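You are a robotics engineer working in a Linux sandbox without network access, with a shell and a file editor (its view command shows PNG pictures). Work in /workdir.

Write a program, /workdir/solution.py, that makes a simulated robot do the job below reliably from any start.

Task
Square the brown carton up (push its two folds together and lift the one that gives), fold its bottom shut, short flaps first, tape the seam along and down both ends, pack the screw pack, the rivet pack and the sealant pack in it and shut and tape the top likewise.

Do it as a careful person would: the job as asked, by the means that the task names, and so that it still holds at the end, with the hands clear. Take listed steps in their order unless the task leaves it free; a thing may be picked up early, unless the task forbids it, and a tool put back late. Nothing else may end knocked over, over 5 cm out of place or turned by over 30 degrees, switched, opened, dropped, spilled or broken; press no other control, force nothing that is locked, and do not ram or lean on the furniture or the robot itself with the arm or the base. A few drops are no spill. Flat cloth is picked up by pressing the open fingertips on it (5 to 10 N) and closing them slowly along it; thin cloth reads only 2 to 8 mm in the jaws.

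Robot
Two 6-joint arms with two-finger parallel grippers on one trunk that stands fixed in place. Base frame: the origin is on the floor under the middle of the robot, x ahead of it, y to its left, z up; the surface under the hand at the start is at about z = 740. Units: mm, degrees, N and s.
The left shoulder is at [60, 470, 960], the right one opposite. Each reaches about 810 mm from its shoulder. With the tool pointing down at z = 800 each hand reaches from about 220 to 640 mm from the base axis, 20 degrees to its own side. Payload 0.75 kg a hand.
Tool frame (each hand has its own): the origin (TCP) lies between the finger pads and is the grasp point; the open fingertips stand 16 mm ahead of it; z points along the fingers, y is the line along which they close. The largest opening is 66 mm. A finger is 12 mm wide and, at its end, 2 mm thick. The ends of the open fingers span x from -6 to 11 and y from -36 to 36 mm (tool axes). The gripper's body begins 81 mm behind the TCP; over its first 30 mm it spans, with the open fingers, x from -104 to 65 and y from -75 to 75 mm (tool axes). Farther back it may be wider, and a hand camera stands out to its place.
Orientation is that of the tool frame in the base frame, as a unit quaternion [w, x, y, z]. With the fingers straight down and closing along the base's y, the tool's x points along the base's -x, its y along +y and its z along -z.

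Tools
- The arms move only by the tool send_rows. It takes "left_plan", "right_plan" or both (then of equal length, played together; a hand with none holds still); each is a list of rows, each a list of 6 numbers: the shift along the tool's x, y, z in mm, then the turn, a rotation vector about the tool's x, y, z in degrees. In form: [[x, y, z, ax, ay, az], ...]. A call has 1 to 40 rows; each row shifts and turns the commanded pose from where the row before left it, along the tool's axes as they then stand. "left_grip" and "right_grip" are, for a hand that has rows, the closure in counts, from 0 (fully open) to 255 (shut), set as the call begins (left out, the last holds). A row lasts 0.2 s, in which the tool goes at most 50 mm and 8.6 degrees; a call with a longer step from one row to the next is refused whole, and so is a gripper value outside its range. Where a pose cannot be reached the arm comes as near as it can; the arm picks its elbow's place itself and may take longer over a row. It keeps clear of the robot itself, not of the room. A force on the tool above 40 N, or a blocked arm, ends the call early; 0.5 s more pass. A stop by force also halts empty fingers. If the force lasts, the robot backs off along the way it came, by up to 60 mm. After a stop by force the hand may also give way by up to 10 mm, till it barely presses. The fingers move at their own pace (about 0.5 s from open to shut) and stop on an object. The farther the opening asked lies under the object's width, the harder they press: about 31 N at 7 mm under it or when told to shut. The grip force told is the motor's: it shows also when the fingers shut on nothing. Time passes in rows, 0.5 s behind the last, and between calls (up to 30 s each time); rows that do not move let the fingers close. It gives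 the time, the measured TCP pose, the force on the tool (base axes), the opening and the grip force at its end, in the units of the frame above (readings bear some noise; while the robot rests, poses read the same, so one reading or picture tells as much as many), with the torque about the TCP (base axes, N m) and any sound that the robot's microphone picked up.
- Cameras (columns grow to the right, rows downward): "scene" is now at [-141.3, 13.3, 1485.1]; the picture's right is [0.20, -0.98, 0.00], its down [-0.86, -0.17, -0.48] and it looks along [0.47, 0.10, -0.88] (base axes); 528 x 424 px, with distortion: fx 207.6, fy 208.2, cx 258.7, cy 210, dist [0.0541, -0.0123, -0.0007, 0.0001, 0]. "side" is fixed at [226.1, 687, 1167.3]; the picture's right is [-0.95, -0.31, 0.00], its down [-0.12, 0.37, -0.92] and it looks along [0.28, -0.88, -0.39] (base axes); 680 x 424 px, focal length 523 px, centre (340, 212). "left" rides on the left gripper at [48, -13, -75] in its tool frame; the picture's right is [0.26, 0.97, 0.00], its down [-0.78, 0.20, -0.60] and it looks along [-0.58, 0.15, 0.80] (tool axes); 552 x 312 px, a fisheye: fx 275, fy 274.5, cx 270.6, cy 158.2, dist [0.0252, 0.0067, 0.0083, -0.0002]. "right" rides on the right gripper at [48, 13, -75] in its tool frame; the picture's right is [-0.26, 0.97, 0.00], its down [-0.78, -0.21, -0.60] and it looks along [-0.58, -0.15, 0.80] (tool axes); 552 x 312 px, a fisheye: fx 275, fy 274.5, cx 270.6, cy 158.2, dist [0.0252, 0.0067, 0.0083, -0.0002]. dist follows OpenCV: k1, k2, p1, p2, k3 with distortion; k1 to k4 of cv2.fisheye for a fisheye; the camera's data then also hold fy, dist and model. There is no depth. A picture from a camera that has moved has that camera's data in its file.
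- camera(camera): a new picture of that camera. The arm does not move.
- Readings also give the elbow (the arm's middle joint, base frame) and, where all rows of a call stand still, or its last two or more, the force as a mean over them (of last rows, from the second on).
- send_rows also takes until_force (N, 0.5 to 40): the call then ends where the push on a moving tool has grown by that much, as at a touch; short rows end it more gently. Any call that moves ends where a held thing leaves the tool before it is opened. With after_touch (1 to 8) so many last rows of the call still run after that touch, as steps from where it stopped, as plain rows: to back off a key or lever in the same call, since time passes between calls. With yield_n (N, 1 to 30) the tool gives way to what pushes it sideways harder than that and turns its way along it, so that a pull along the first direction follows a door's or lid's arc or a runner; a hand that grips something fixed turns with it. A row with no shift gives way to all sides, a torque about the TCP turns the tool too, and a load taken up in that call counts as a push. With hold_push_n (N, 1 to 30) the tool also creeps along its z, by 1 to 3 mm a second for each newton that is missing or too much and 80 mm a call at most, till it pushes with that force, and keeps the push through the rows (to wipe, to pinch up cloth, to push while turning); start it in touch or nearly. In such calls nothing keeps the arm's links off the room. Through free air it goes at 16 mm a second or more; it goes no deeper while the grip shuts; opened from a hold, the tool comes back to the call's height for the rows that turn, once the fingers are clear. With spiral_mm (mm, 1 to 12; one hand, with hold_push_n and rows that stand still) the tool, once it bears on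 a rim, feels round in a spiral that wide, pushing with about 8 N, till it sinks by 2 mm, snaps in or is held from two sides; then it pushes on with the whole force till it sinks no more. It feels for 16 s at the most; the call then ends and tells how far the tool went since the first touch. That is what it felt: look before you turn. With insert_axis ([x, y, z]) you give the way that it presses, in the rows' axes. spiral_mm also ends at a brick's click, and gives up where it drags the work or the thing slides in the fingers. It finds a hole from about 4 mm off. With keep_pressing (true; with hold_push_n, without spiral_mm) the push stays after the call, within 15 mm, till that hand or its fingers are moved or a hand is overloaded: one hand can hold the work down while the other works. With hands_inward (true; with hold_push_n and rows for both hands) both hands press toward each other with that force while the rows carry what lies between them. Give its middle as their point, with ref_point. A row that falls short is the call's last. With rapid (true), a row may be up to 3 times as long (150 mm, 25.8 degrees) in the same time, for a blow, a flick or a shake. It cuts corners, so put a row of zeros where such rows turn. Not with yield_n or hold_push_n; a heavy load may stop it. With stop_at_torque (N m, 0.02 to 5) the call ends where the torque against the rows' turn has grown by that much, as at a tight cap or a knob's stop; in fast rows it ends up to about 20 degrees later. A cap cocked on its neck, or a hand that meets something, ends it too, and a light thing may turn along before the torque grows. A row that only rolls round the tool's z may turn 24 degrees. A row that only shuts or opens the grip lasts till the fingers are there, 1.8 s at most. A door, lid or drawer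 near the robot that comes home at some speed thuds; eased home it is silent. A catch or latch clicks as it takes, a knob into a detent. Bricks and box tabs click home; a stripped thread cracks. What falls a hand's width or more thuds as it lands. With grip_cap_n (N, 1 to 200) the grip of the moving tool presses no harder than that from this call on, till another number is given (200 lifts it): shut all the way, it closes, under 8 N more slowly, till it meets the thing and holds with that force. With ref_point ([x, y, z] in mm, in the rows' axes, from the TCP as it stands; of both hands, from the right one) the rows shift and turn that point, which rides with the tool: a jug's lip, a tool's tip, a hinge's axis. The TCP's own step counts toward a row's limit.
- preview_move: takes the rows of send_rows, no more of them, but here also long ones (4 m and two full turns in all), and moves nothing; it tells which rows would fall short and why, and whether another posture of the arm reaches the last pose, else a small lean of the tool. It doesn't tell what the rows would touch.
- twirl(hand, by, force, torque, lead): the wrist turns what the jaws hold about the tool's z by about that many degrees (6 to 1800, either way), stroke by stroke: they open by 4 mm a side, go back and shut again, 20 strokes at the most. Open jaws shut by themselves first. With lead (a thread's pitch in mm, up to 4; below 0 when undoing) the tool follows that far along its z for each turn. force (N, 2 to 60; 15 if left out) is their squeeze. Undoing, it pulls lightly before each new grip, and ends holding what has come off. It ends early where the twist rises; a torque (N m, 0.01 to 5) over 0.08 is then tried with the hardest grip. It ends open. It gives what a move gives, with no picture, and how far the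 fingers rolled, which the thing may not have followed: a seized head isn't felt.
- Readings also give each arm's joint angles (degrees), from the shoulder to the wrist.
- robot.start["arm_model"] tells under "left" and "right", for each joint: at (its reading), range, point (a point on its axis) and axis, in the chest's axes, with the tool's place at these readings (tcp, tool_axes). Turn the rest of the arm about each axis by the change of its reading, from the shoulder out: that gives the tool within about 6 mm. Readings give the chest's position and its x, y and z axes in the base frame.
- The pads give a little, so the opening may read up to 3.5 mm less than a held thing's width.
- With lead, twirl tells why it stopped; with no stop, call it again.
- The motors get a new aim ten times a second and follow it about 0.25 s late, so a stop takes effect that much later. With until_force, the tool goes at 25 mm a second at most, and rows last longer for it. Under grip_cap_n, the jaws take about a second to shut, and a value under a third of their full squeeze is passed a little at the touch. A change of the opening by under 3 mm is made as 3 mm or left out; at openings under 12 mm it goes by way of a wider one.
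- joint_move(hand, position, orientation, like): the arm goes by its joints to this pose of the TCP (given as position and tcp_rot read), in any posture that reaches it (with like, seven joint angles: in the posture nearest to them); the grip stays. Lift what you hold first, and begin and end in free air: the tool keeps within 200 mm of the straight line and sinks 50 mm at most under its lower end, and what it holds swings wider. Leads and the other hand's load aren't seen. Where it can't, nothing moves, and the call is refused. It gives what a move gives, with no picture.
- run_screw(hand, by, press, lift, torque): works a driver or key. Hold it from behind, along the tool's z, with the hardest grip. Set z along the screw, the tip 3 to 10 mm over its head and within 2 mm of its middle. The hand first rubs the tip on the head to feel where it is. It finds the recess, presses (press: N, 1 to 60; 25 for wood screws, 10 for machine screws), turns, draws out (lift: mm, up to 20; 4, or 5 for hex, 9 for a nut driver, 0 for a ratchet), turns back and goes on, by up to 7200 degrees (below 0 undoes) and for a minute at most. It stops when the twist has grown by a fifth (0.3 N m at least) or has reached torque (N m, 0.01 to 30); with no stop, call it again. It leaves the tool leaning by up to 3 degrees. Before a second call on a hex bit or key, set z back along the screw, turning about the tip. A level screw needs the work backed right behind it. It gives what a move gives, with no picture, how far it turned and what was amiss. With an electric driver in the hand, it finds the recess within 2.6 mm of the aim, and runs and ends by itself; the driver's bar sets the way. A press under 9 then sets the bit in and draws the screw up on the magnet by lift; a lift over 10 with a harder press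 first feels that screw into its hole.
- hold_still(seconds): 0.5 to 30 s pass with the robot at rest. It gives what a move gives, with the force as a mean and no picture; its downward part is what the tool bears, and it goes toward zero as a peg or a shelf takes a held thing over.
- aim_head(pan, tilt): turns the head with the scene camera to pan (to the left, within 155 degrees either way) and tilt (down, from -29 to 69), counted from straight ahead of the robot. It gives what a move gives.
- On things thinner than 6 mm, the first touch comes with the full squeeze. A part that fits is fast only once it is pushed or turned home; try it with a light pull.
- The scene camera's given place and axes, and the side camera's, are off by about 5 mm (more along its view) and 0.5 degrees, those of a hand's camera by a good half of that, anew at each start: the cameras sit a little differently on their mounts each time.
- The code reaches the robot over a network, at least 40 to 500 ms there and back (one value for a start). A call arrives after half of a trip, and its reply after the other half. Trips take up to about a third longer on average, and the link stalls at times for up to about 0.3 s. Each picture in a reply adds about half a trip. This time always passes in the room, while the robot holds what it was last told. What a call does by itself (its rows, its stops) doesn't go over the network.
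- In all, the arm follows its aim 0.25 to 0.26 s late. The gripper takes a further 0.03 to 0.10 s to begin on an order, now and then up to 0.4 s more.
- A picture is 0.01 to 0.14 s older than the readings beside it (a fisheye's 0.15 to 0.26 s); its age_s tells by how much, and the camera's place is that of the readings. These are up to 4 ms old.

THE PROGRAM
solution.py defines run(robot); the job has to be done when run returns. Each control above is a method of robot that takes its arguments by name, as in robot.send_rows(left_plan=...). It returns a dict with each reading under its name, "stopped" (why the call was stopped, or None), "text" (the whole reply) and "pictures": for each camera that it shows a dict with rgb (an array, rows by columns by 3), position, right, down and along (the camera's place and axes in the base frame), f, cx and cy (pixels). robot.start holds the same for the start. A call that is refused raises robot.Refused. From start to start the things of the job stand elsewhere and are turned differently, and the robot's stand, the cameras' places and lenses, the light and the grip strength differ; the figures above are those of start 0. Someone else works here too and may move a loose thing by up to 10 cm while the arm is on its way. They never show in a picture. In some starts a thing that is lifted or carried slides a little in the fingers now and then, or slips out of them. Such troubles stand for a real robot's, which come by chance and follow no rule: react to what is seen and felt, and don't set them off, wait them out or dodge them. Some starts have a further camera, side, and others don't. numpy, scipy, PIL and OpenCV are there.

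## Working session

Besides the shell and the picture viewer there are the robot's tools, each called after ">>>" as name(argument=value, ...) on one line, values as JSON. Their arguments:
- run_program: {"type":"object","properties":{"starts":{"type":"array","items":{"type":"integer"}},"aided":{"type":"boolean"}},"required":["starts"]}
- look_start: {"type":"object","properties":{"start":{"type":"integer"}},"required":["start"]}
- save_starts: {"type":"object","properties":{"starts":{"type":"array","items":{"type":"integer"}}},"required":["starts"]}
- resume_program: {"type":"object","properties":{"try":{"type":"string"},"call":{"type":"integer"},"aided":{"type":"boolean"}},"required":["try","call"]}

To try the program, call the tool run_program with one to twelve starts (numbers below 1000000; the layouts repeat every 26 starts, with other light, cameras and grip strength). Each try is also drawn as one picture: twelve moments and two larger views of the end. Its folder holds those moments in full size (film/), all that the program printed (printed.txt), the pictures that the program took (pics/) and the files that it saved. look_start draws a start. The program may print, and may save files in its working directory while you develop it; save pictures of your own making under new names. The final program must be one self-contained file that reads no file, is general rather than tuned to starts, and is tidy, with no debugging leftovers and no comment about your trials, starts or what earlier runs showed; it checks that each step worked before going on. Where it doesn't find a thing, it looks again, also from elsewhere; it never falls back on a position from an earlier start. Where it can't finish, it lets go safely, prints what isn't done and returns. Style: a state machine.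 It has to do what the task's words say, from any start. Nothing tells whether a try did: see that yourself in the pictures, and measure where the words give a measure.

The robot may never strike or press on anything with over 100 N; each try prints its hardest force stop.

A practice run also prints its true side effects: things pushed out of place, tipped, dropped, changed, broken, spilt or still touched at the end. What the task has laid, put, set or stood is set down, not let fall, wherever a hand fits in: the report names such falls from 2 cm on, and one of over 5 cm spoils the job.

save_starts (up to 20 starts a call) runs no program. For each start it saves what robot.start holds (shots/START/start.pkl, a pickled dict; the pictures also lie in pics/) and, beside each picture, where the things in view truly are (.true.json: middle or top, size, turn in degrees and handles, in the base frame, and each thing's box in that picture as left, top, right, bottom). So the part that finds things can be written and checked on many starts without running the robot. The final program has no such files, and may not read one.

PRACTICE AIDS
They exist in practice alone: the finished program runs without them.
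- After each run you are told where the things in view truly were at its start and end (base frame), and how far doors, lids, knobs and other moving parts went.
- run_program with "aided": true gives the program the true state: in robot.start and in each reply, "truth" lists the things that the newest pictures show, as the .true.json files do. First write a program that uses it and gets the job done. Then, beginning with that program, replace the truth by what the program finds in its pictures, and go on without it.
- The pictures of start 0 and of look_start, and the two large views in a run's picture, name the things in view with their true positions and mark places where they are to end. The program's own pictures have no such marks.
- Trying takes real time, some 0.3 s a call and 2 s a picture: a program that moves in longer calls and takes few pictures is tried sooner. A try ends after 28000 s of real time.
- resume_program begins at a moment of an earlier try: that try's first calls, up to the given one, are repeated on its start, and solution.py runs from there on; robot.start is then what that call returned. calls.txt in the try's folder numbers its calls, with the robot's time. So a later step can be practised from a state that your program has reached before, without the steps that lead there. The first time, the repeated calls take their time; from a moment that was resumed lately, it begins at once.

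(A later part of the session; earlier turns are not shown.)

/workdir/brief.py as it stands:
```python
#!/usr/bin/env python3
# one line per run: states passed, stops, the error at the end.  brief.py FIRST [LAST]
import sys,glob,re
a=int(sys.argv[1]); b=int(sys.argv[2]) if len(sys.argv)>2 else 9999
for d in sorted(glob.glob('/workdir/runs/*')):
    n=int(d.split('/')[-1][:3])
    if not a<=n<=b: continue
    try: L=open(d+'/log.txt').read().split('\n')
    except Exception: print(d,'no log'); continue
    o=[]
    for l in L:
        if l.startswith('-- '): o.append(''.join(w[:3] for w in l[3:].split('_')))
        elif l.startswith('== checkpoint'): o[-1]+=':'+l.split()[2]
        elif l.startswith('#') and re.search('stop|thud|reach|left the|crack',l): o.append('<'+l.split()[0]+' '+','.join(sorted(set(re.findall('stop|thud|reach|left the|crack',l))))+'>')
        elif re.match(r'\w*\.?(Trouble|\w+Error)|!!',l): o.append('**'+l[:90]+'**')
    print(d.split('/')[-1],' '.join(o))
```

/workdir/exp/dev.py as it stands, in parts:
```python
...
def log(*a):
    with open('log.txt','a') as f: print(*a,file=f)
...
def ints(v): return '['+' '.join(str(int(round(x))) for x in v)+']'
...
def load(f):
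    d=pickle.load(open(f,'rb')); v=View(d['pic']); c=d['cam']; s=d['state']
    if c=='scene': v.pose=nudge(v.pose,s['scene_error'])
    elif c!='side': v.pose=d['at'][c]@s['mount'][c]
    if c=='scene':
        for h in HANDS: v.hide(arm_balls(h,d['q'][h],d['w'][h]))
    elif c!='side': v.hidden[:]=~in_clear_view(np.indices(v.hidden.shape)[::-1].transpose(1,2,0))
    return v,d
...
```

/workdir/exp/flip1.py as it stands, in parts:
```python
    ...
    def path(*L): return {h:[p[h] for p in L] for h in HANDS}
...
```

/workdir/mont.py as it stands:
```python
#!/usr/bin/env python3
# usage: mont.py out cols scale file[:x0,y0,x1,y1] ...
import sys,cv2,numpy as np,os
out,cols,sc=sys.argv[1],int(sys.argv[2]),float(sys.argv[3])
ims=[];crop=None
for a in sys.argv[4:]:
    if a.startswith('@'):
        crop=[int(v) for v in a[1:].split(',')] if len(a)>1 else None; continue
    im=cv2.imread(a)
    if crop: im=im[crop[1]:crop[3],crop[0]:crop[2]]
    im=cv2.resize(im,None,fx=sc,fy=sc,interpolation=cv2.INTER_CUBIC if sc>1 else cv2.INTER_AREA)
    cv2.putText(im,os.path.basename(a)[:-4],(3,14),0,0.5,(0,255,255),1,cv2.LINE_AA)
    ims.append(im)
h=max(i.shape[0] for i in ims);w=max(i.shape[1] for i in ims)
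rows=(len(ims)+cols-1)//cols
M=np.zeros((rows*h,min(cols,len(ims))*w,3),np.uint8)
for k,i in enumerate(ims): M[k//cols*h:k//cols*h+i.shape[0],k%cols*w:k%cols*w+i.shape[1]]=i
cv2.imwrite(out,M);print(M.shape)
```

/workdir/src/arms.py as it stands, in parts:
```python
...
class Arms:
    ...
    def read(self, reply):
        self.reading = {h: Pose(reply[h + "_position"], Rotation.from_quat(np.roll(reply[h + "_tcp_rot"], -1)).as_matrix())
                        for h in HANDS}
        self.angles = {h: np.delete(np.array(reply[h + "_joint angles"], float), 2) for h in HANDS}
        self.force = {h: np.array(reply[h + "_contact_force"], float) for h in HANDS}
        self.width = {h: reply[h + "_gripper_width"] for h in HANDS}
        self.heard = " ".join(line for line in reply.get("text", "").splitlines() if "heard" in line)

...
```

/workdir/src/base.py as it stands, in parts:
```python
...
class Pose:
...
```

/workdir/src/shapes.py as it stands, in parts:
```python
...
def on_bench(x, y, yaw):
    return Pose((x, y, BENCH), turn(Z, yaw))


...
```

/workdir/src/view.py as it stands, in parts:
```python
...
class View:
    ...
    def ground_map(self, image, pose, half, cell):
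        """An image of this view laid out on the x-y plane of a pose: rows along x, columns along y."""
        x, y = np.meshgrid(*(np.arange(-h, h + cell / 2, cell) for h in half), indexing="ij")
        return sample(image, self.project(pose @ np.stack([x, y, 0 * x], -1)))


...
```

>>> run_program(starts=[26,28,30,33,34,35], aided=true)

```text
start 26: the program ran to its end; ended at 321 s after 165 calls; force stops 0; side effects: parcel back bottom is still touched; parcel screws is still touched; parcel rivets is still touched; parcel sealant is still touched; picture: runs/066_start26/film.png
truly, at the start (base frame, mm): brown carton middle [480.0, -120.0, 742.0], turned -119.0 degrees; screw pack middle [335.0, 146.0, 760.0], turned -3.0 degrees; brown carton inside top [441.0, -99.0, 828.0], turned -119.0 degrees; rivet pack middle [428.0, 231.0, 758.0], turned -87.0 degrees; sealant pack middle [552.0, 128.0, 757.0], turned -63.0 degrees; brown carton back bottom flap middle [316.0, -225.0, 752.0], turned to 0.0 degrees (shut 90.0, open 0.0); brown carton front bottom flap middle [398.0, -76.0, 742.0], turned to 0.0 degrees (shut 90.0, open 0.0); brown carton left bottom flap middle [418.0, -47.0, 749.0], turned to 0.0 degrees (shut 90.0, open 0.0); brown carton right bottom flap middle [303.0, -257.0, 745.0], turned to -0.0 degrees (shut 90.0, open 0.0); brown carton back wall middle [399.0, -270.0, 752.0], turned to 178.0 degrees (shut 90.0, open 0.0); brown carton left wall middle [497.0, -90.0, 749.0], turned to 2.0 degrees (shut 90.0, open 0.0); brown carton back top flap middle [481.0, -315.0, 752.0], turned to 0.0 degrees (shut 90.0, open 0.0); brown carton front top flap middle [562.0, -165.0, 742.0], turned to 0.0 degrees (shut 90.0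, open 0.0); brown carton left top flap middle [576.0, -133.0, 749.0], turned to 0.0 degrees (shut 90.0, open 0.0)
truly, at the end (base frame, mm): brown carton middle [358.0, -248.0, 876.0], turned -77.0 degrees; screw pack middle [88.0, -85.0, 853.0], turned -91.0 degrees; brown carton inside top [442.0, -229.0, 921.0], turned -77.0 degrees; rivet pack middle [88.0, 10.0, 851.0], turned -90.0 degrees; sealant pack middle [96.0, 101.0, 850.0], turned -90.0 degrees; brown carton back bottom flap middle [530.0, -261.0, 970.0], turned to 1.3 degrees (shut 90.0, open 0.0); brown carton left bottom flap middle [418.0, -136.0, 966.0], turned to 0.3 degrees (shut 90.0, open 0.0); brown carton left wall middle [418.0, -136.0, 876.0], turned to 72.4 degrees (shut 90.0, open 0.0); brown carton right bottom flap middle [471.0, -374.0, 966.0], turned to -0.3 degrees (shut 90.0, open 0.0); brown carton back wall middle [531.0, -261.0, 876.0], turned to 107.6 degrees (shut 90.0, open 0.0); brown carton left top flap middle [418.0, -136.0, 787.0], turned to -0.3 degrees (shut 90.0, open 0.0); brown carton front bottom flap middle [357.0, -249.0, 970.0], turned to -1.3 degrees (shut 90.0, open 0.0); brown carton right wall middle [471.0, -373.0, 876.0], turned to 72.4 degrees (shut 90.0, open 0.0); brown carton front top flap middle [359.0, -248.0, 783.0], turned to 0.9 degrees (shut 90.0, open 0.0); brown carton back top flap middle [531.0, -261.0, 783.0], turned to 0.2 degrees (shut 90.0, open 0.0); brown carton right top flap middle [471.0, -373.0, 787.0], turned to 0.4 degrees (shut 90.0, open 0.0)
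truly, parts that move: brown carton back bottom flap turns from 90 (shut) to 0 (open) degrees: 0 at the start, -8.9 to 3 on the way, 1.3 at the end; brown carton front bottom flap turns from 90 (shut) to 0 (open) degrees: 0 at the start, -2.1 to 1 on the way, -1.3 at the end; brown carton left bottom flap turns from 90 (shut) to 0 (open) degrees: 0 at the start, -1.2 to 2.5 on the way, 0.3 at the end; brown carton right bottom flap turns from 90 (shut) to 0 (open) degrees: -0 at the start, -0.3 to -0 on the way, -0.3 at the end; brown carton back wall turns from 90 (shut) to 0 (open) degrees: 178 at the start, 57.7 to 178 on the way, 107.6 at the end; brown carton left wall turns from 90 (shut) to 0 (open) degrees: 2 at the start, 2 to 122.3 on the way, 72.4 at the end; brown carton back top flap turns from 90 (shut) to 0 (open) degrees: 0 at the start, -1.6 to 0.9 on the way, 0.2 at the end; brown carton front top flap turns from 90 (shut) to 0 (open) degrees: 0 at the start, 0 to 1.4 on the way, 0.9 at the end

start 28: the program ran to its end; ended at 10 s after 8 calls; force stops 0; side effects: none; picture: runs/066_start28/film.png
truly, at the start (base frame, mm): brown carton middle [519.0, -160.0, 742.0], turned -111.0 degrees; screw pack middle [329.0, 69.0, 760.0], turned 140.0 degrees; brown carton inside top [478.0, -145.0, 828.0], turned -111.0 degrees; rivet pack middle [476.0, 123.0, 758.0], turned -118.0 degrees; sealant pack middle [469.0, 36.0, 757.0], turned -80.0 degrees; brown carton back bottom flap middle [372.0, -286.0, 752.0], turned to 0.0 degrees (shut 90.0, open 0.0); brown carton right bottom flap middle [363.0, -321.0, 745.0], turned to -0.0 degrees (shut 90.0, open 0.0); brown carton front bottom flap middle [432.0, -127.0,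 742.0], turned to 0.0 degrees (shut 90.0, open 0.0); brown carton back wall middle [460.0, -319.0, 752.0], turned to 178.0 degrees (shut 90.0, open 0.0); brown carton left bottom flap middle [448.0, -96.0, 749.0], turned to 0.0 degrees (shut 90.0, open 0.0); brown carton left wall middle [532.0, -127.0, 749.0], turned to 2.0 degrees (shut 90.0, open 0.0); brown carton back top flap middle [548.0, -352.0, 752.0], turned to 0.0 degrees (shut 90.0, open 0.0); brown carton front top flap middle [607.0, -193.0, 742.0], turned to 0.0 degrees (shut 90.0, open 0.0); brown carton left top flap middle [616.0, -159.0, 749.0], turned to 0.0 degrees (shut 90.0, open 0.0)
truly, at the end (base frame, mm): brown carton middle [519.0, -160.0, 742.0], turned -111.0 degrees; screw pack middle [329.0, 69.0, 760.0], turned 140.0 degrees; brown carton inside top [478.0, -145.0, 828.0], turned -111.0 degrees; rivet pack middle [476.0, 123.0, 758.0], turned -118.0 degrees; sealant pack middle [469.0, 36.0, 757.0], turned -80.0 degrees
truly, parts that move: brown carton back bottom flap turns from 90 (shut) to 0 (open) degrees: 0 at the start, 0 to 0 on the way, 0 at the end; brown carton right bottom flap turns from 90 (shut) to 0 (open) degrees: -0 at the start, -0 to -0 on the way, -0 at the end; brown carton front bottom flap turns from 90 (shut) to 0 (open) degrees: 0 at the start, 0 to 0 on the way, 0 at the end; brown carton back wall turns from 90 (shut) to 0 (open) degrees: 178 at the start, 178 to 178 on the way, 178 at the end; brown carton left bottom flap turns from 90 (shut) to 0 (open) degrees: 0 at the start, 0 to 0 on the way, 0 at the end; brown carton left wall turns from 90 (shut) to 0 (open) degrees: 2 at the start, 2 to 2 on the way, 2 at the end; brown carton back top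 flap turns from 90 (shut) to 0 (open) degrees: 0 at the start, 0 to 0 on the way, 0 at the end; brown carton front top flap turns from 90 (shut) to 0 (open) degrees: 0 at the start, 0 to 0 on the way, 0 at the end

start 30: the program ran to its end; ended at 268 s after 138 calls; force stops 0; side effects: parcel back bottom is still touched; parcel front bottom is still touched; parcel screws is still touched; parcel rivets is still touched; parcel sealant is still touched; picture: runs/066_start30/film.png
truly, at the start (base frame, mm): brown carton middle [463.0, -76.0, 742.0], turned -105.0 degrees; screw pack middle [347.0, 114.0, 760.0], turned 108.0 degrees; brown carton inside top [420.0, -64.0, 828.0], turned -105.0 degrees; rivet pack middle [449.0, 223.0, 758.0], turned -109.0 degrees; sealant pack middle [495.0, 122.0, 757.0], turned -85.0 degrees; brown carton front bottom flap middle [372.0, -51.0, 742.0], turned to 0.0 degrees (shut 90.0, open 0.0); brown carton back bottom flap middle [328.0, -215.0, 752.0], turned to 0.0 degrees (shut 90.0, open 0.0); brown carton left bottom flap middle [385.0, -18.0, 749.0], turned to 0.0 degrees (shut 90.0, open 0.0); brown carton right bottom flap middle [323.0, -250.0, 745.0], turned to -0.0 degrees (shut 90.0, open 0.0); brown carton back wall middle [419.0, -240.0, 752.0], turned to 178.0 degrees (shut 90.0, open 0.0); brown carton left wall middle [472.0, -42.0, 749.0], turned to 2.0 degrees (shut 90.0, open 0.0); brown carton front top flap middle [553.0, -100.0, 742.0], turned to 0.0 degrees (shut 90.0, open 0.0); brown carton left top flap middle [559.0, -65.0, 749.0], turned to 0.0 degrees (shut 90.0, open 0.0); brown carton back top flap middle [509.0, -264.0, 752.0], turned to 0.0 degrees (shut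 90.0, open 0.0)
truly, at the end (base frame, mm): brown carton middle [347.0, -213.0, 877.0], turned -75.0 degrees; screw pack middle [79.0, -90.0, 853.0], turned 89.0 degrees; brown carton inside top [431.0, -191.0, 921.0], turned -75.0 degrees; rivet pack middle [81.0, 1.0, 851.0], turned -90.0 degrees; sealant pack middle [84.0, 92.0, 850.0], turned -90.0 degrees; brown carton back bottom flap middle [479.0, -101.0, 970.0], turned to -0.1 degrees (shut 90.0, open 0.0); brown carton front bottom flap middle [347.0, -213.0, 970.0], turned to -0.4 degrees (shut 90.0, open 0.0); brown carton back wall middle [479.0, -101.0, 877.0], turned to 64.0 degrees (shut 90.0, open 0.0); brown carton left bottom flap middle [380.0, -39.0, 966.0], turned to -0.5 degrees (shut 90.0, open 0.0); brown carton left wall middle [380.0, -40.0, 876.0], turned to 116.0 degrees (shut 90.0, open 0.0); brown carton right bottom flap middle [445.0, -274.0, 967.0], turned to -0.2 degrees (shut 90.0, open 0.0); brown carton back top flap middle [479.0, -100.0, 783.0], turned to -0.6 degrees (shut 90.0, open 0.0); brown carton right wall middle [445.0, -274.0, 877.0], turned to 116.0 degrees (shut 90.0, open 0.0); brown carton left top flap middle [380.0, -40.0, 787.0], turned to -0.3 degrees (shut 90.0, open 0.0); brown carton front top flap middle [348.0, -213.0, 783.0], turned to 1.0 degrees (shut 90.0, open 0.0); brown carton right top flap middle [445.0, -274.0, 787.0], turned to -0.1 degrees (shut 90.0, open 0.0)
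truly, parts that move: brown carton front bottom flap turns from 90 (shut) to 0 (open) degrees: 0 at the start, -1.9 to 1.4 on the way, -0.4 at the end; brown carton back bottom flap turns from 90 (shut) to 0 (open) degrees: 0 at the start, -9 to 0.7 on the way, -0.1 at the end; brown carton left bottom flap turns from 90 (shut) to 0 (open) degrees: 0 at the start, -0.5 to 0 on the way, -0.5 at the end; brown carton right bottom flap turns from 90 (shut) to 0 (open) degrees: -0 at the start, -0.2 to -0 on the way, -0.2 at the end; brown carton back wall turns from 90 (shut) to 0 (open) degrees: 178 at the start, 63.9 to 178 on the way, 64 at the end; brown carton left wall turns from 90 (shut) to 0 (open) degrees: 2 at the start, 2 to 116.1 on the way, 116 at the end; brown carton front top flap turns from 90 (shut) to 0 (open) degrees: 0 at the start, 0 to 1.5 on the way, 1 at the end; brown carton left top flap turns from 90 (shut) to 0 (open) degrees: 0 at the start, -0.3 to 0 on the way, -0.3 at the end

start 33: the program ran to its end; ended at 635 s after 255 calls; force stops 0; side effects: parcel back bottom is still touched; parcel screws is still touched; parcel rivets is still touched; parcel sealant is still touched; picture: runs/066_start33/film.png
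truly, at the start (base frame, mm): brown carton middle [438.0, -223.0, 742.0], turned -87.0 degrees; screw pack middle [332.0, -5.0, 760.0], turned -50.0 degrees; brown carton inside top [393.0, -226.0, 828.0], turned -87.0 degrees; rivet pack middle [456.0, 118.0, 758.0], turned -74.0 degrees; sealant pack middle [535.0, 8.0, 757.0], turned -88.0 degrees; brown carton left bottom flap middle [346.0, -193.0, 749.0], turned to 0.0 degrees (shut 90.0, open 0.0); brown carton left wall middle [436.0, -188.0, 749.0], turned to 2.0 degrees (shut 90.0, open 0.0); brown carton front bottom flap middle [344.0, -228.0, 742.0], turned to 0.0 degrees (shut 90.0, open 0.0); brown carton left top flap middle [526.0, -184.0, 749.0], turned to 0.0 degrees (shut 90.0, open 0.0); brown carton back bottom flap middle [352.0, -398.0, 752.0], turned to 0.0 degrees (shut 90.0, open 0.0); brown carton front top flap middle [531.0, -219.0, 742.0], turned to 0.0 degrees (shut 90.0, open 0.0); brown carton back wall middle [446.0, -393.0, 752.0], turned to 178.0 degrees (shut 90.0, open 0.0); brown carton right bottom flap middle [358.0, -433.0, 745.0], turned to -0.0 degrees (shut 90.0, open 0.0); brown carton right wall middle [448.0, -428.0, 745.0], turned to 2.0 degrees (shut 90.0, open 0.0); brown carton back top flap middle [540.0, -388.0, 752.0], turned to 0.0 degrees (shut 90.0, open 0.0); brown carton right top flap middle [538.0, -424.0, 745.0], turned to -0.0 degrees (shut 90.0, open 0.0)
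truly, at the end (base frame, mm): brown carton middle [340.0, -180.0, 879.0], turned -76.0 degrees; screw pack middle [85.0, -86.0, 853.0], turned -91.0 degrees; brown carton inside top [425.0, -157.0, 922.0], turned -76.0 degrees; rivet pack middle [87.0, 3.0, 851.0], turned -90.0 degrees; sealant pack middle [81.0, 92.0, 850.0], turned -91.0 degrees; brown carton back bottom flap middle [495.0, -255.0, 973.0], turned to 0.5 degrees (shut 90.0, open 0.0); brown carton right bottom flap middle [448.0, -334.0, 971.0], turned to -0.1 degrees (shut 90.0, open 0.0); brown carton back wall middle [495.0, -257.0, 879.0], turned to 132.0 degrees (shut 90.0, open 0.0); brown carton right wall middle [447.0, -337.0, 881.0], turned to 48.0 degrees (shut 90.0, open 0.0); brown carton back top flap middle [494.0, -260.0, 785.0], turned to 0.0 degrees (shut 90.0, open 0.0); brown carton right top flap middle [446.0, -338.0, 791.0], turned to 0.4 degrees (shut 90.0, open 0.0); brown carton front bottom flap middle [342.0, -178.0, 973.0], turned to 0.1 degrees (shut 90.0, open 0.0); brown carton left bottom flap middle [390.0, -99.0, 966.0], turned to 0.0 degrees (shut 90.0, open 0.0); brown carton left wall middle [389.0, -101.0, 876.0], turned to 48.0 degrees (shut 90.0, open 0.0); brown carton front top flap middle [340.0, -182.0, 785.0], turned to 1.3 degrees (shut 90.0, open 0.0); brown carton left top flap middle [388.0, -103.0, 786.0], turned to -0.4 degrees (shut 90.0, open 0.0)
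truly, parts that move: brown carton left bottom flap turns from 90 (shut) to 0 (open) degrees: 0 at the start, 0 to 0 on the way, 0 at the end; brown carton left wall turns from 90 (shut) to 0 (open) degrees: 2 at the start, 2 to 58.3 on the way, 48 at the end; brown carton front bottom flap turns from 90 (shut) to 0 (open) degrees: 0 at the start, 0 to 0.1 on the way, 0.1 at the end; brown carton left top flap turns from 90 (shut) to 0 (open) degrees: 0 at the start, -0.4 to 0 on the way, -0.4 at the end; brown carton back bottom flap turns from 90 (shut) to 0 (open) degrees: 0 at the start, -7.9 to 0.5 on the way, 0.5 at the end; brown carton front top flap turns from 90 (shut) to 0 (open) degrees: 0 at the start, 0 to 1.4 on the way, 1.3 at the end; brown carton back wall turns from 90 (shut) to 0 (open) degrees: 178 at the start, 121.7 to 178 on the way, 132 at the end; brown carton right bottom flap turns from 90 (shut) to 0 (open) degrees: -0 at the start, -0.1 to -0 on the way, -0.1 at the end

start 34: the program ran to its end; ended at 11 s after 8 calls; force stops 0; side effects: none; picture: runs/066_start34/film.png
truly, at the start (base frame, mm): brown carton middle [357.0, -176.0, 742.0], turned -82.0 degrees; screw pack middle [309.0, 74.0, 760.0], turned 51.0 degrees; brown carton inside top [313.0, -182.0, 828.0], turned -82.0 degrees; rivet pack middle [396.0, 177.0, 758.0], turned -101.0 degrees; sealant pack middle [517.0, 76.0, 757.0], turned 70.0 degrees; brown carton back top flap middle [474.0, -331.0, 752.0], turned to 0.0 degrees (shut 90.0, open 0.0); brown carton back wall middle [381.0, -344.0, 752.0], turned to 178.0 degrees (shut 90.0, open 0.0); brown carton back bottom flap middle [288.0, -358.0, 752.0], turned to 0.0 degrees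 (shut 90.0, open 0.0); brown carton front top flap middle [450.0, -163.0, 742.0], turned to 0.0 degrees (shut 90.0, open 0.0); brown carton left top flap middle [441.0, -128.0, 749.0], turned to 0.0 degrees (shut 90.0, open 0.0); brown carton left wall middle [352.0, -141.0, 749.0], turned to 2.0 degrees (shut 90.0, open 0.0); brown carton front bottom flap middle [264.0, -189.0, 742.0], turned to 0.0 degrees (shut 90.0, open 0.0); red tape gun middle [409.0, -575.0, 769.0], turned -1.0 degrees; brown carton left bottom flap middle [263.0, -154.0, 749.0], turned to 0.0 degrees (shut 90.0, open 0.0); orange crew t-shirt middle [733.0, -553.0, 784.0], its own corners (two of the hem, then the upper outer ends) [[827.0, -545.0, 743.0], [723.0, -572.0, 742.0], [814.0, -424.0, 752.0], [802.0, -612.0, 741.0]], the middle of its top edge [623.0, -521.0, 744.0], 12% lying open; carton leaflet middle [752.0, 0.0, 873.0], turned -93.0 degrees
truly, at the end (base frame, mm): brown carton middle [357.0, -176.0, 742.0], turned -82.0 degrees; screw pack middle [309.0, 74.0, 760.0], turned 51.0 degrees; brown carton inside top [313.0, -182.0, 828.0], turned -82.0 degrees; rivet pack middle [396.0, 177.0, 758.0], turned -101.0 degrees; sealant pack middle [517.0, 76.0, 757.0], turned 70.0 degrees; red tape gun middle [409.0, -575.0, 769.0], turned -1.0 degrees; brown carton back wall middle [381.0, -344.0, 752.0], turned to 178.0 degrees (shut 90.0, open 0.0); brown carton back bottom flap middle [288.0, -358.0, 752.0], turned to 0.0 degrees (shut 90.0, open 0.0)
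truly, parts that move: brown carton back top flap turns from 90 (shut) to 0 (open) degrees: 0 at the start, 0 to 0 on the way, 0 at the end; brown carton back wall turns from 90 (shut) to 0 (open) degrees: 178 at the start, 178 to 178 on the way, 178 at the end; brown carton back bottom flap turns from 90 (shut) to 0 (open) degrees: 0 at the start, 0 to 0 on the way, 0 at the end; brown carton front top flap turns from 90 (shut) to 0 (open) degrees: 0 at the start, 0 to 0 on the way, 0 at the end; brown carton left top flap turns from 90 (shut) to 0 (open) degrees: 0 at the start, 0 to 0 on the way, 0 at the end; brown carton left wall turns from 90 (shut) to 0 (open) degrees: 2 at the start, 2 to 2 on the way, 2 at the end; brown carton front bottom flap turns from 90 (shut) to 0 (open) degrees: 0 at the start, 0 to 0 on the way, 0 at the end; brown carton left bottom flap turns from 90 (shut) to 0 (open) degrees: 0 at the start, 0 to 0 on the way, 0 at the end

start 35: the program ran to its end; ended at 677 s after 282 calls; force stops 0; side effects: parcel screws is still touched; parcel rivets is still touched; parcel sealant is still touched; picture: runs/066_start35/film.png
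truly, at the start (base frame, mm): brown carton middle [413.0, -271.0, 742.0], turned -85.0 degrees; screw pack middle [304.0, -30.0, 760.0], turned 162.0 degrees; brown carton inside top [369.0, -275.0, 828.0], turned -85.0 degrees; rivet pack middle [426.0, 76.0, 758.0], turned -80.0 degrees; sealant pack middle [516.0, -46.0, 757.0], turned -14.0 degrees; brown carton back wall middle [427.0, -441.0, 752.0], turned to 178.0 degrees (shut 90.0, open 0.0); brown carton back bottom flap middle [334.0, -448.0, 752.0], turned to 0.0 degrees (shut 90.0, open 0.0); brown carton front bottom flap middle [320.0, -279.0, 742.0], turned to 0.0 degrees (shut 90.0, open 0.0); brown carton left wall middle [410.0, -236.0, 749.0], turned to 2.0 degrees (shut 90.0, open 0.0); brown carton left bottom flap middle [321.0, -244.0, 749.0], turned to 0.0 degrees (shut 90.0, open 0.0); brown carton right wall middle [430.0, -476.0, 745.0], turned to 2.0 degrees (shut 90.0, open 0.0); brown carton right bottom flap middle [340.0, -483.0, 745.0], turned to -0.0 degrees (shut 90.0, open 0.0); brown carton back top flap middle [521.0, -433.0, 752.0], turned to 0.0 degrees (shut 90.0, open 0.0); brown carton front top flap middle [507.0, -264.0, 742.0], turned to 0.0 degrees (shut 90.0, open 0.0); brown carton left top flap middle [500.0, -229.0, 749.0], turned to 0.0 degrees (shut 90.0, open 0.0); brown carton right top flap middle [520.0, -468.0, 745.0], turned to -0.0 degrees (shut 90.0, open 0.0)
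truly, at the end (base frame, mm): brown carton middle [416.0, -258.0, 742.0], turned -85.0 degrees; screw pack middle [79.0, -83.0, 853.0], turned 88.0 degrees; brown carton inside top [371.0, -261.0, 828.0], turned -85.0 degrees; rivet pack middle [87.0, 11.0, 851.0], turned -92.0 degrees; sealant pack middle [69.0, 89.0, 850.0], turned -91.0 degrees; brown carton back bottom flap middle [336.0, -434.0, 752.0], turned to 0.0 degrees (shut 90.0, open 0.0); brown carton right bottom flap middle [342.0, -469.0, 745.0], turned to -0.0 degrees (shut 90.0, open 0.0); brown carton back wall middle [429.0, -427.0, 752.0], turned to 178.0 degrees (shut 90.0, open 0.0)
truly, parts that move: brown carton back wall turns from 90 (shut) to 0 (open) degrees: 178 at the start, 178 to 178 on the way, 178 at the end; brown carton back bottom flap turns from 90 (shut) to 0 (open) degrees: 0 at the start, 0 to 0 on the way, 0 at the end; brown carton front bottom flap turns from 90 (shut) to 0 (open) degrees: 0 at the start, 0 to 0 on the way, 0 at the end; brown carton left wall turns from 90 (shut) to 0 (open) degrees: 2 at the start, 2 to 2 on the way, 2 at the end; brown carton left bottom flap turns from 90 (shut) to 0 (open) degrees: 0 at the start, 0 to 0 on the way, 0 at the end; brown carton right wall turns from 90 (shut) to 0 (open) degrees: 2 at the start, 2 to 2 on the way, 2 at the end; brown carton right bottom flap turns from 90 (shut) to 0 (open) degrees: -0 at the start, -0 to -0 on the way, -0 at the end; brown carton back top flap turns from 90 (shut) to 0 (open) degrees: 0 at the start, 0 to 0 on the way, 0 at the end
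```

```bash
cd /workdir && ./brief.py 66 | cut -c1-420; tail -n 12 runs/066_start28/log.txt | cut -c1-160;  tail -n 4 runs/066_start34/log.txt | cut -c1-160
```

```text
066_start26 sur:6 cal:34 cleben:50 cleben:61 cleben:77 cleben:93 cleben:95 shifla:100 shifla:105 shifla:110 shifla:112 squ:126 sta:138 ove:150 follef:161 folrig <#164 reach> **dev.Trouble: an arm was stopped on its way**
066_start28 sur:6 cal **TypeError: unsupported operand type(s) for @: 'NoneType' and 'Pose'**
066_start30 sur:6 cal:36 cleben:52 cleben:68 cleben:77 cleben:93 cleben:95 shifla:100 shifla:105 shifla:107 squ:121 sta:132 ove <#137 stop> **dev.Trouble: an arm was stopped on its way**
066_start33 sur:6 cal:34 cleben:50 cleben:66 cleben:72 cleben:78 cleben:84 cleben:90 cleben:96 cleben:102 cleben:108 cleben:114 cleben:120 cleben:126 cleben:132 cleben:138 cleben:144 cleben:150 cleben:156 cleben:162 cleben:168 cleben:174 cleben:180 cleben:186 cleben:192 cleben:198 cleben:204 cleben:220 cleben:222 shifla:227 shifla:229 squ:243 sta **dev.Trouble: the carton is not as it should be**
066_start34 sur:6 cal **TypeError: unsupported operand type(s) for @: 'NoneType' and 'Pose'**
066_start35 sur:6 cal:36 cleben:52 cleben:68 cleben:85 cleben:87 shifla:92 shifla:97 shifla:102 shifla:107 shifla:112 shifla:117 shifla:122 shifla:127 shifla:132 shifla:137 shifla:142 shifla:147 shifla:152 shifla:157 shifla:162 shifla:167 shifla:172 shifla:177 shifla:182 shifla:187 shifla:192 shifla:197 shifla:202 shifla:207 shifla:212 shifla:217 shifla:222 shifla:227 shifla:232 shifla:237 shifla:242 shifla:247 shifl
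                                 ~^^
  File "/workdir/src/senses.py", line 85, in calibrate
    fit = Calibration(self.look("scene"), self.flat)
  File "/workdir/src/calib.py", line 125, in __init__
    self.apply(self.x)
    ~~~~~~~~~~^^^^^^^^
  File "/workdir/src/calib.py", line 133, in apply
    self.flat = self.first_flat @ Pose((x[30], x[31], 0), turn(Z, x[32]))
                ~~~~~~~~~~~~~~~~^~~~~~~~~~~~~~~~~~~~~~~~~~~~~~~~~~~~~~~~~
TypeError: unsupported operand type(s) for @: 'NoneType' and 'Pose'

   truth@8: [carton 519 -160 742 y-111 t0]
                ~~~~~~~~~~~~~~~~^~~~~~~~~~~~~~~~~~~~~~~~~~~~~~~~~~~~~~~~~
TypeError: unsupported operand type(s) for @: 'NoneType' and 'Pose'

   truth@8: [carton 357 -176 742 y-82 t0] [gun 409 -575 769 y-1 t0]
```

```bash
cd /workdir && cat src/view.py src/calib.py
```

```text
# ---------------------------------------------------------------- cameras

class View:
    """A picture with the camera that took it."""

    def __init__(self, picture):
        self.rgb = np.asarray(picture["rgb"], np.uint8)
        R = np.column_stack([picture["right"], picture["down"], picture["along"]])
        self.pose = Pose(picture["position"], Rotation.from_matrix(R).as_matrix())
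        self.focal = vec(picture["f"], picture.get("fy", picture["f"]))
        self.centre = vec(picture["cx"], picture["cy"])
        self.fisheye = picture.get("model") == "fisheye"
        self.dist = np.array(list(picture.get("dist", [])) + [0.0] * 5)[:5]
        self.smooth = cv2.GaussianBlur(self.rgb.astype(np.float32), (0, 0), 0.7) + 4
        logs = np.log(self.smooth)
        self.red, self.yellow = logs[..., 0] - logs[..., 1], logs[..., 1] - logs[..., 2]
        self.brown, self.off_brown = 0.55 * self.red + 0.83 * self.yellow, 0.83 * self.red - 0.55 * self.yellow
        self.light = self.smooth.max(2) / np.float32(np.percentile(self.smooth, 85))
        self.hues = np.dstack([3 * np.diff(self.smooth), self.smooth.mean(2)]) / self.smooth.mean()
        self.card = (ramp(self.brown, 0.21, 0.29) * ramp(self.brown, 0.66, 0.58) * ramp(np.abs(self.off_brown), 0.08, 0.05)
                     * ramp(self.light, 0.15, 0.25))
        self.dark = cv2.morphologyEx(((self.light < 0.55) & (self.brown < 0.25)).astype(np.float32), cv2.MORPH_OPEN,
                                     np.ones((5, 5)))
        self.hidden = np.zeros(self.light.shape, np.float32)

    def project(self, points):
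        c = (np.asarray(points, float) - self.pose.p) @ self.pose.R
        k = self.dist
        if self.fisheye:
            r = np.maximum(np.hypot(c[..., 0], c[..., 1]), 1e-9)
            t = np.arctan2(r, c[..., 2])
            s = t * (1 + k[0] * t ** 2 + k[1] * t ** 4 + k[2] * t ** 6 + k[3] * t ** 8) / r
            return c[..., :2] * s[..., None] * self.focal + self.centre
        depth = np.maximum(c[..., 2], 1e-3)
        x, y = c[..., 0] / depth, c[..., 1] / depth
        r2 = np.minimum(x * x + y * y, 4.0)
        s = 1 + k[0] * r2 + k[1] * r2 ** 2 + k[4] * r2 ** 3
        u = x * s + 2 * k[2] * x * y + k[3] * (r2 + 2 * x * x)
        v = y * s + k[2] * (r2 + 2 * y * y) + 2 * k[3] * x * y
        return np.stack([u, v], -1) * self.focal + self.centre

    def scale(self, point):
        """Pixels per millimetre at a point."""
        offset = point - self.pose.p
        return self.focal[0] / (np.linalg.norm(offset) if self.fisheye else max(offset @ self.pose.R[:, 2], 50))

    def hide(self, balls):
        """Marks the pixels that the robot's own parts, given as balls, may hide."""
        for centre, radius in balls:
            cv2.circle(self.hidden, self.project(centre).round().astype(int).tolist(), int(radius * self.scale(centre) + 1), 1, -1)

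    def rays(self, pixels):
        pixels = np.asarray(pixels, float)
        K = np.array([[self.focal[0], 0, self.centre[0]], [0, self.focal[1], self.centre[1]], [0, 0, 1]])
        flat = pixels.reshape(-1, 1, 2)
        n = cv2.fisheye.undistortPoints(flat, K, self.dist[:4]) if self.fisheye else cv2.undistortPoints(flat, K, self.dist)
        d = np.concatenate([n.reshape(-1, 2), np.ones((len(flat), 1))], 1) @ self.pose.R.T
        return (d / np.linalg.norm(d, axis=1, keepdims=True)).reshape(pixels.shape[:-1] + (3,))

    def at_height(self, pixels, z):
        d = self.rays(pixels)
        return self.pose.p + d * ((z - self.pose.p[2]) / d[..., 2])[..., None]

    def ground_map(self, image, pose, half, cell):
        """An image of this view laid out on the x-y plane of a pose: rows along x, columns along y."""
        x, y = np.meshgrid(*(np.arange(-h, h + cell / 2, cell) for h in half), indexing="ij")
        return sample(image, self.project(pose @ np.stack([x, y, 0 * x], -1)))


def sample(image, pixels, outside=0):
    pixels = np.asarray(pixels, np.float32)
    grid = pixels if pixels.ndim == 3 else pixels[None]
    values = cv2.remap(image, grid[..., 0], grid[..., 1], cv2.INTER_LINEAR, borderValue=outside)
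    return values if pixels.ndim == 3 else values[0]


def ramp(value, zero, one):
    return np.clip((value - zero) / (one - zero), 0, 1)
# ---------------------------------------------------------------- fitting outlines to pictures

MOUNT = {"left": Pose((48.2, -12.9, -74.4), from_rotvec((-31.13, -23.98, 72.42))),
         "right": Pose((48.2, 12.9, -74.4), from_rotvec((-25.68, -33.38, 100.82)))}


def nudge(pose, change):
    return pose @ Pose(change[:3], from_rotvec(change[3:6]))


class Outline:
    """Points on straight edges, each with the edge's direction and the side on which the outside lies."""

    def __init__(self, edges):
        rows = [(vec(*a) + f * (vec(*b) - a), unit(vec(*b) - a), out)
                for a, b, out, count in edges for f in (np.arange(count) + 0.5) / count]
        self.points, self.along, self.out = np.array(rows, float).transpose(1, 0, 2)

    def in_view(self, view, pose):
        pixels = view.project(pose @ self.points)
        along = view.project(pose @ (self.points + self.along)) - pixels
        normals = np.stack([-along[:, 1], along[:, 0]], 1) / (np.linalg.norm(along, axis=1, keepdims=True) + 1e-9)
        out = view.project(pose @ (self.points + self.out)) - pixels
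        return pixels, normals * np.sign((out * normals).sum(1))[:, None]


class Scan:
    """Looks for an edge along short lines that cross the expected one."""

    def __init__(self, pixels, normals, reach):
        self.pixels, self.normals, self.reach = pixels, normals, reach
        self.steps = np.arange(-reach, reach + 0.1, 0.5)

    def __call__(self, image, offset, outside=0):
        return sample(image, self.pixels[:, None] + (self.steps + offset)[None, :, None] * self.normals[:, None], outside)

    def border(self, mask, depth):
        """How much like the mask's border each place is."""
        return np.mean([self(mask, -d) - self(mask, d) for d in np.arange(0.5, depth)], 0)

    def contrast(self, view):
        return np.sqrt(np.linalg.norm(self(view.smooth, 1) - self(view.smooth, -1), axis=2) / 60)

    def best(self, score, least):
        """The lines that have an edge, its pixel on each, and their normals."""
        j = (score * np.exp(-0.5 * (self.steps / (1.5 * self.reach)) ** 2)).argmax(1)
        i = np.flatnonzero((score[np.arange(len(j)), j] > least) & (j > 0) & (j < len(self.steps) - 1))
        a, b, c = (score[i, j[i] + k] for k in (-1, 0, 1))
        along = self.steps[j[i]] + 0.5 * np.clip(0.5 * (a - c) / np.minimum(a - 2 * b + c, -1e-6), -1, 1)
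        return i, self.pixels[i] + along[:, None] * self.normals[i], self.normals[i]


def flat_outline(slots):
    """Edges of the flat carton's upper layer, from the middle of the wall that lies underneath."""
    edges = []
    for s in (-1, 1):
        edges += [((-116.7, 50 * s, 7.4), (-116.7, 132.5 * s, 7.4), -X, 8), ((-116.7, 132.5 * s, 7.4), (47, 132.5 * s, 13.1), s * Y, 14),
                  ((52.8, 136.3 * s, 13.3), (287, 136.3 * s, 13.3), s * Y, 20), ((287, 52 * s, 13.3), (287, 136.3 * s, 13.3), X, 8)]
        if slots:
            edges += [((47, 52 * s, 13.1), (47, 132 * s, 13.1), X, 8), ((52.8, 52 * s, 13.3), (52.8, 132 * s, 13.3), -X, 8)]
    return Outline(edges)


FLAT_RIM, FLAT_TOP, FLAT_MIDDLE = flat_outline(False), flat_outline(True), vec(85, 0, 12)
FINGERS = Outline([edge for s in (-1, 1) for edge in (((-3.5, 34 * s, 12), (-14, 36.7 * s, -20), -X, 8),
                                                      ((10.5, 38 * s, 8), (17.3, 48.5 * s, -22.3), X, 8))])


def match_flat(view, pose, reach):
    """Points of the flat carton's outline with the pixels and normals of the edges found near them."""
    outline = FLAT_RIM if reach > 6 else FLAT_TOP
    scan = Scan(*outline.in_view(view, pose), reach)
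    if reach > 6:
        score = scan.border(view.card, 8)
    else:
        score = scan.contrast(view) * (scan(view.card, -2) > 0.6) * (scan(view.light, -2) > 0.85 * scan(view.light, -7))
    i, pixels, normals = scan.best(score * (scan(view.dark, 4, 1) < 0.5), 0.45)
    return outline.points[i], pixels, normals


def misses(view, pose, matches):
    points, pixels, normals = matches
    return ((view.project(pose @ points) - pixels) * normals).sum(1)


def search_flat(view):
    """The flat carton's pose on the bench from one picture of the whole bench, or None."""
    best = (0.55, None)
    for yaw in range(-180, 0, 3):
        frame = on_bench(450, -200, yaw) + 12 * Z
        card = view.ground_map(view.card, frame, (800, 800), 8)
        score = 2.1 * cv2.blur(card, (33, 51)) - 1.5 * cv2.blur(card, (39, 57))
        i, j = np.unravel_index(score.argmax(), score.shape)
        if score[i, j] > best[0]:
            best = (score[i, j], frame @ Pose((8 * i - 800, 8 * j - 800, 0)))
    if best[1] is None:
        return None

    def slot_darkness(pose):
        strips = [view.ground_map(view.light, pose @ Pose((50, y, 13)), (16, 35), 2).mean(1) for y in (-92, 92)]
        return sum(np.median(strip) - strip.min() for strip in strips)

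    return max((refine_flat(view, best[1] @ Pose(R=turn(Z, half)) @ Pose(-FLAT_MIDDLE)) for half in (0, 180)), key=slot_darkness)


def refine_flat(view, pose):
    start = vec(*pose.p[:2], heading(pose.R[:, 0]))
    x = start
    for reach in (8, 4, 2.5):
        matches = match_flat(view, on_bench(*x), reach)
        x = least_squares(lambda x: np.r_[misses(view, on_bench(*x), matches) * 5 / reach, (x - start) / 30], x, loss="cauchy").x
    return on_bench(*x)


class Calibration:
    """Finds the joints' zero errors and the cameras' seats from pictures of the flat carton and of the fingers."""

    ARM_SPREAD = vec(1.8, 0.9, 0.9, 4, 2.5, 4, 3, 3, 5, 0.35, 0.35, 0.35)
    SPREAD = np.r_[ARM_SPREAD, ARM_SPREAD, 5, 5, 8, 0.5, 0.5, 0.5, 40, 40, 5]

    def __init__(self, scene, flat):
        self.scene, self.scene_pose, self.first_flat = scene, scene.pose, flat
        self.shots = []
        self.x = np.zeros(len(self.SPREAD))
        self.apply(self.x)

    def apply(self, x):
        x = x * self.SPREAD
        self.zero = {h: x[12 * k:12 * k + 6] for k, h in enumerate(HANDS)}
        self.mount = {h: nudge(MOUNT[h], x[12 * k + 6:]) for k, h in enumerate(HANDS)}
        self.scene_error = x[24:30]
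        self.scene.pose = nudge(self.scene_pose, self.scene_error)
        self.flat = self.first_flat @ Pose((x[30], x[31], 0), turn(Z, x[32]))
        self.tools = [arm_points(hand, q + self.zero[hand])[2] for hand, q, _, _, _ in self.shots]
        for tool, (hand, _, view, _, _) in zip(self.tools, self.shots):
            view.pose = tool @ self.mount[hand]

    def add(self, hand, q, view):
        """Takes in a hand camera's picture at read joint angles q, if the carton can be made out in it."""
        view.pose = MOUNT[hand]
        scan = Scan(*FINGERS.in_view(view, Pose()), 26)
        i, pixels, normals = scan.best(scan.border(view.light, 2) * (scan(view.dark, -4) > 0.5) * (scan(view.dark, -8) > 0.5)
                                       * (scan(view.dark, 5) + scan(view.dark, 14) < 0.5), 0.15)
        fingers = FINGERS.points[i], pixels, normals
        told, change = arm_points(hand, q + self.zero[hand])[2] @ self.mount[hand], np.zeros(6)
        for reach in (45, 25, 15, 8, 5, 3, 2.5):
            view.pose = nudge(told, change)
            matches = match_flat(view, self.flat, reach)

            def residuals(c):
                view.pose = nudge(told, c)
                return np.r_[misses(view, self.flat, matches) * 5 / reach, c[:3] / 15, c[3:] / 5]

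            change = least_squares(residuals, change, loss="cauchy").x
        view.pose = nudge(told, change)
        good = np.abs(misses(view, self.flat, matches)) < 1.0
        if good.sum() >= 70:
            self.shots.append((hand, q, view, tuple(m[good] for m in matches), fingers))

    def residuals(self, x):
        self.apply(x)
        parts = [x, misses(self.scene, self.flat, self.scene_matches)]
        for tool, (_, _, view, carton, fingers) in zip(self.tools, self.shots):
            parts += [misses(view, self.flat, carton) / 3, misses(view, tool, fingers) / 3]
        return np.concatenate(parts)

    def solve(self):
        """Fits all pictures together and drops those that disagree with the others."""
        while True:
            self.apply(self.x)
            self.scene_matches = match_flat(self.scene, refine_flat(self.scene, self.flat), 2.5)
            for loss in ("soft_l1", "cauchy"):
                self.x = least_squares(self.residuals, self.x, loss=loss, max_nfev=12).x
            self.apply(self.x)
            errors = [np.abs(misses(view, self.flat, carton)).mean() for _, _, view, carton, _ in self.shots]
            if max(errors, default=0) < 1.6:
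                return errors
            del self.shots[int(np.argmax(errors))]
```

```bash
cd /workdir && ./mont.py v/a.png 3 1.3 @60,90,390,300 $(for s in 26 28 30 33 34 35; do ls runs/066_start$s/p00[0-9]_scene.png | head -1; done)
cat > /tmp/t.py <<'E'
import sys; sys.path.insert(0,'/workdir/exp')
from dev import *
for s in (26,28,30,33,34,35):
    f=sorted(glob.glob(f'/workdir/runs/066_start{s}/p00*_scene.pkl'))[0]; v,d=load(f); t=d['truth']['brown carton']
    P=on_bench(*t['centre'][:2],t['yaw'])@Pose(FLAT_MIDDLE)
    g=lambda im:np.percentile(v.ground_map(im,P,(180,110),5),(5,50,95))*100
    b=lambda im:np.percentile(v.ground_map(im,on_bench(330,-750,0),(40,60),5),50)*100
    print(s,'brown',g(v.brown).round(),'off',g(v.off_brown).round(),'light',g(v.light).round(),'card',g(v.card).round(),'bench',round(b(v.brown)),round(b(v.off_brown)),round(b(v.light)))
E
python3 /tmp/t.py
```

```text
(546, 1287, 3)
26 brown [47. 48. 50.] off [4. 5. 6.] light [ 96. 101. 104.] card [ 79.  99. 100.] bench 5 2 105
28 brown [39. 41. 42.] off [6. 7. 8.] light [ 93.  97. 100.] card [13. 40. 64.] bench -2 5 102
30 brown [44. 45. 47.] off [-1. -0.  1.] light [90. 94. 96.] card [100. 100. 100.] bench 2 -1 91
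33 brown [35. 36. 38.] off [-0.  1.  2.] light [82. 86. 88.] card [100. 100. 100.] bench -5 -2 89
34 brown [41. 42. 44.] off [5. 7. 8.] light [88. 94. 98.] card [ 8. 47. 85.] bench 1 4 96
35 brown [41. 43. 44.] off [3. 4. 5.] light [91. 96. 99.] card [100. 100. 100.] bench 2 2 92
```

View /workdir/v/a.png

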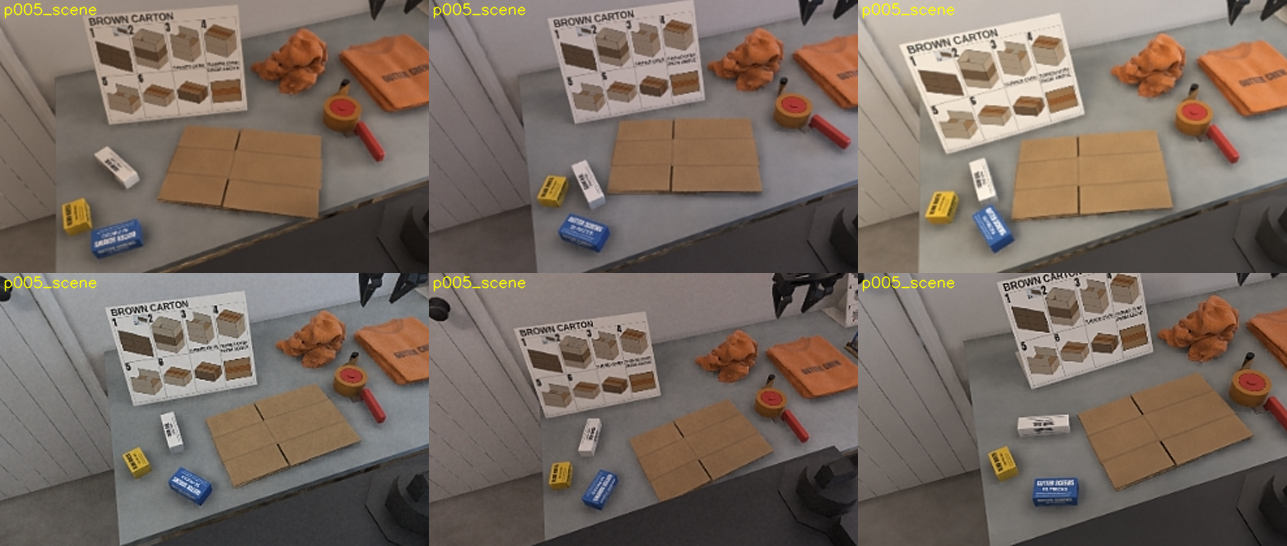

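```bash
cd /workdir && python3 - <<'E'
p='src/view.py'; s=open(p).read()
s=s.replace("""        self.smooth = cv2.GaussianBlur(self.rgb.astype(np.float32), (0, 0), 0.7) + 4
""","""        self.smooth = without_cast(cv2.GaussianBlur(self.rgb.astype(np.float32), (0, 0), 0.7) + 4)
""")
s=s.replace("""class View:""","""def without_cast(rgb):
    \"\"\"A picture with its nearly grey parts made grey.\"\"\"
    tints = (rgb / rgb.mean(2, keepdims=True))[(np.ptp(np.log(rgb), axis=2) < 0.22) & (rgb.mean(2) > 40)]
    return rgb / np.median(tints, axis=0) if len(tints) else rgb


class View:""")
open(p,'w').write(s)
E
cat > /tmp/t.py <<'E'
import sys; sys.path.insert(0,'/workdir/exp')
from dev import *
for s in (26,28,30,33,34,35):
  o=str(s)
  for c in ('scene','left','right'):
    R=[]
    for f in sorted(glob.glob(f'/workdir/runs/066_start{s}/p0[0-2]*_{c}.pkl')):
        v,d=load(f); t=d['truth'].get('brown carton')
        if not t: continue
        P=on_bench(*t['centre'][:2],t['yaw'])@Pose(FLAT_MIDDLE)
        R.append([np.median((m:=v.ground_map(im,P,(150,90),5))[v.ground_map(v.brown,P,(150,90),5)>.2])*100 for im in (v.brown,v.off_brown)])
    if R: o+=f' {c} {ints(np.min(R,0))}..{ints(np.max(R,0))}'
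  print(o)
E
python3 /tmp/t.py; cd runs; sed -n '/checkpoint 66/,/checkpoint 72/p' 066_start33/log.txt | cut -c1-200; grep -h "close\|take False" 066_start{26,30,35}/log.txt | cut -c1-100;  sed -n '/checkpoint 87/,/checkpoint 97/p' 066_start35/log.txt | cut -c1-200
```

```text
26 scene [38 0]..[38 1] left [37 -1]..[38 1] right [36 1]..[38 1]
28 scene [38 0]..[38 1]
30 scene [39 -2]..[39 -1] left [37 -1]..[40 0] right [37 -1]..[39 0]
33 scene [39 1]..[39 1] left [38 -1]..[39 0] right [37 -1]..[38 0]
34 scene [37 1]..[37 1]
35 scene [39 1]..[39 1] left [38 -1]..[38 1] right [37 0]..[38 1]
== checkpoint 66 after clear_bench
-- clear_bench
       scr [85 -84 833 -1] err [3 2 0]  riv [87 5 833 0] err [3 2 0]  sea [536 12 740 2] err [4 4 0] fit 0.0 1.0 0.57 1.0 0.82 0.37
#68 t145 L[532 8 914] e[0 -4 -7] a1 F[-6 9 1] w66
#69 t146 L[531 10 823] e[-1 -2 -7] a1 F[1 -2 2] w66
      close  sea [536 12 740 2] err [4 4 0] moved [0 0] fit 0.26
#71 t154 L[376 469 1175] e[2 -1 0] a0 F[5 -1 3] w66
      take False
== checkpoint 72 after clear_bench
      close  scr [333 141 740 -93] err [1 -5 0] moved [1 -4] fit 1.0
      close  riv [425 227 740 3] err [-6 19 1] moved [-1 -2] fit 1.0
      take False
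      close  riv [440 157 740 1] err [-1 -4 1] moved [-2 -2] fit 1.0
      close  sea [544 123 740 28] err [-5 -5 1] moved [-5 -2] fit 1.0
      close  scr [347 115 740 19] err [3 1 1] moved [-2 1] fit 0.98
      close  riv [450 225 740 -19] err [4 2 0] moved [0 2] fit 0.96
      close  sea [493 126 740 5] err [26 -45 1] moved [-4 5] fit 1.0
      take False
      close  sea [465 180 740 5] err [2 1 1] moved [-2 1] fit 1.0
      close  scr [307 -34 740 74] err [6 -4 2] moved [-3 -7] fit 0.67
      close  riv [422 78 740 13] err [-1 2 3] moved [-8 -3] fit 0.57
      close  sea [526 -33 740 77] err [13 13 1] moved [3 7] fit 0.58
== checkpoint 87 after clear_bench
-- shift_flat
   truth@88: [carton 413 -271 742 y-85 t0]
[ 16.6 157.7   0. ] 4.486022749069832
#89 t167 R[434 -340 821] e[2 1 0] a1 F[0 0 2] w0
#90 t174 R[444 -173 769] e[-5 0 -12] a2 F[-1 0 -3] w0
#91 t177 R[369 -469 1174] e[-5 1 -1] a0 F[-1 0 -4] w0
== checkpoint 92 after shift_flat
-- shift_flat
   truth@93: [carton 413 -269 742 y-85 t0]
[ 16.4 155.5   0. ] 4.470003880415106
#94 t181 R[434 -337 822] e[2 1 1] a1 F[2 1 1] w0
#95 t188 R[445 -173 770] e[-4 -1 -11] a2 F[-1 -1 -3] w0
#96 t191 R[373 -470 1173] e[-1 0 -2] a1 F[0 0 -3] w0
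== checkpoint 97 after shift_flat
```

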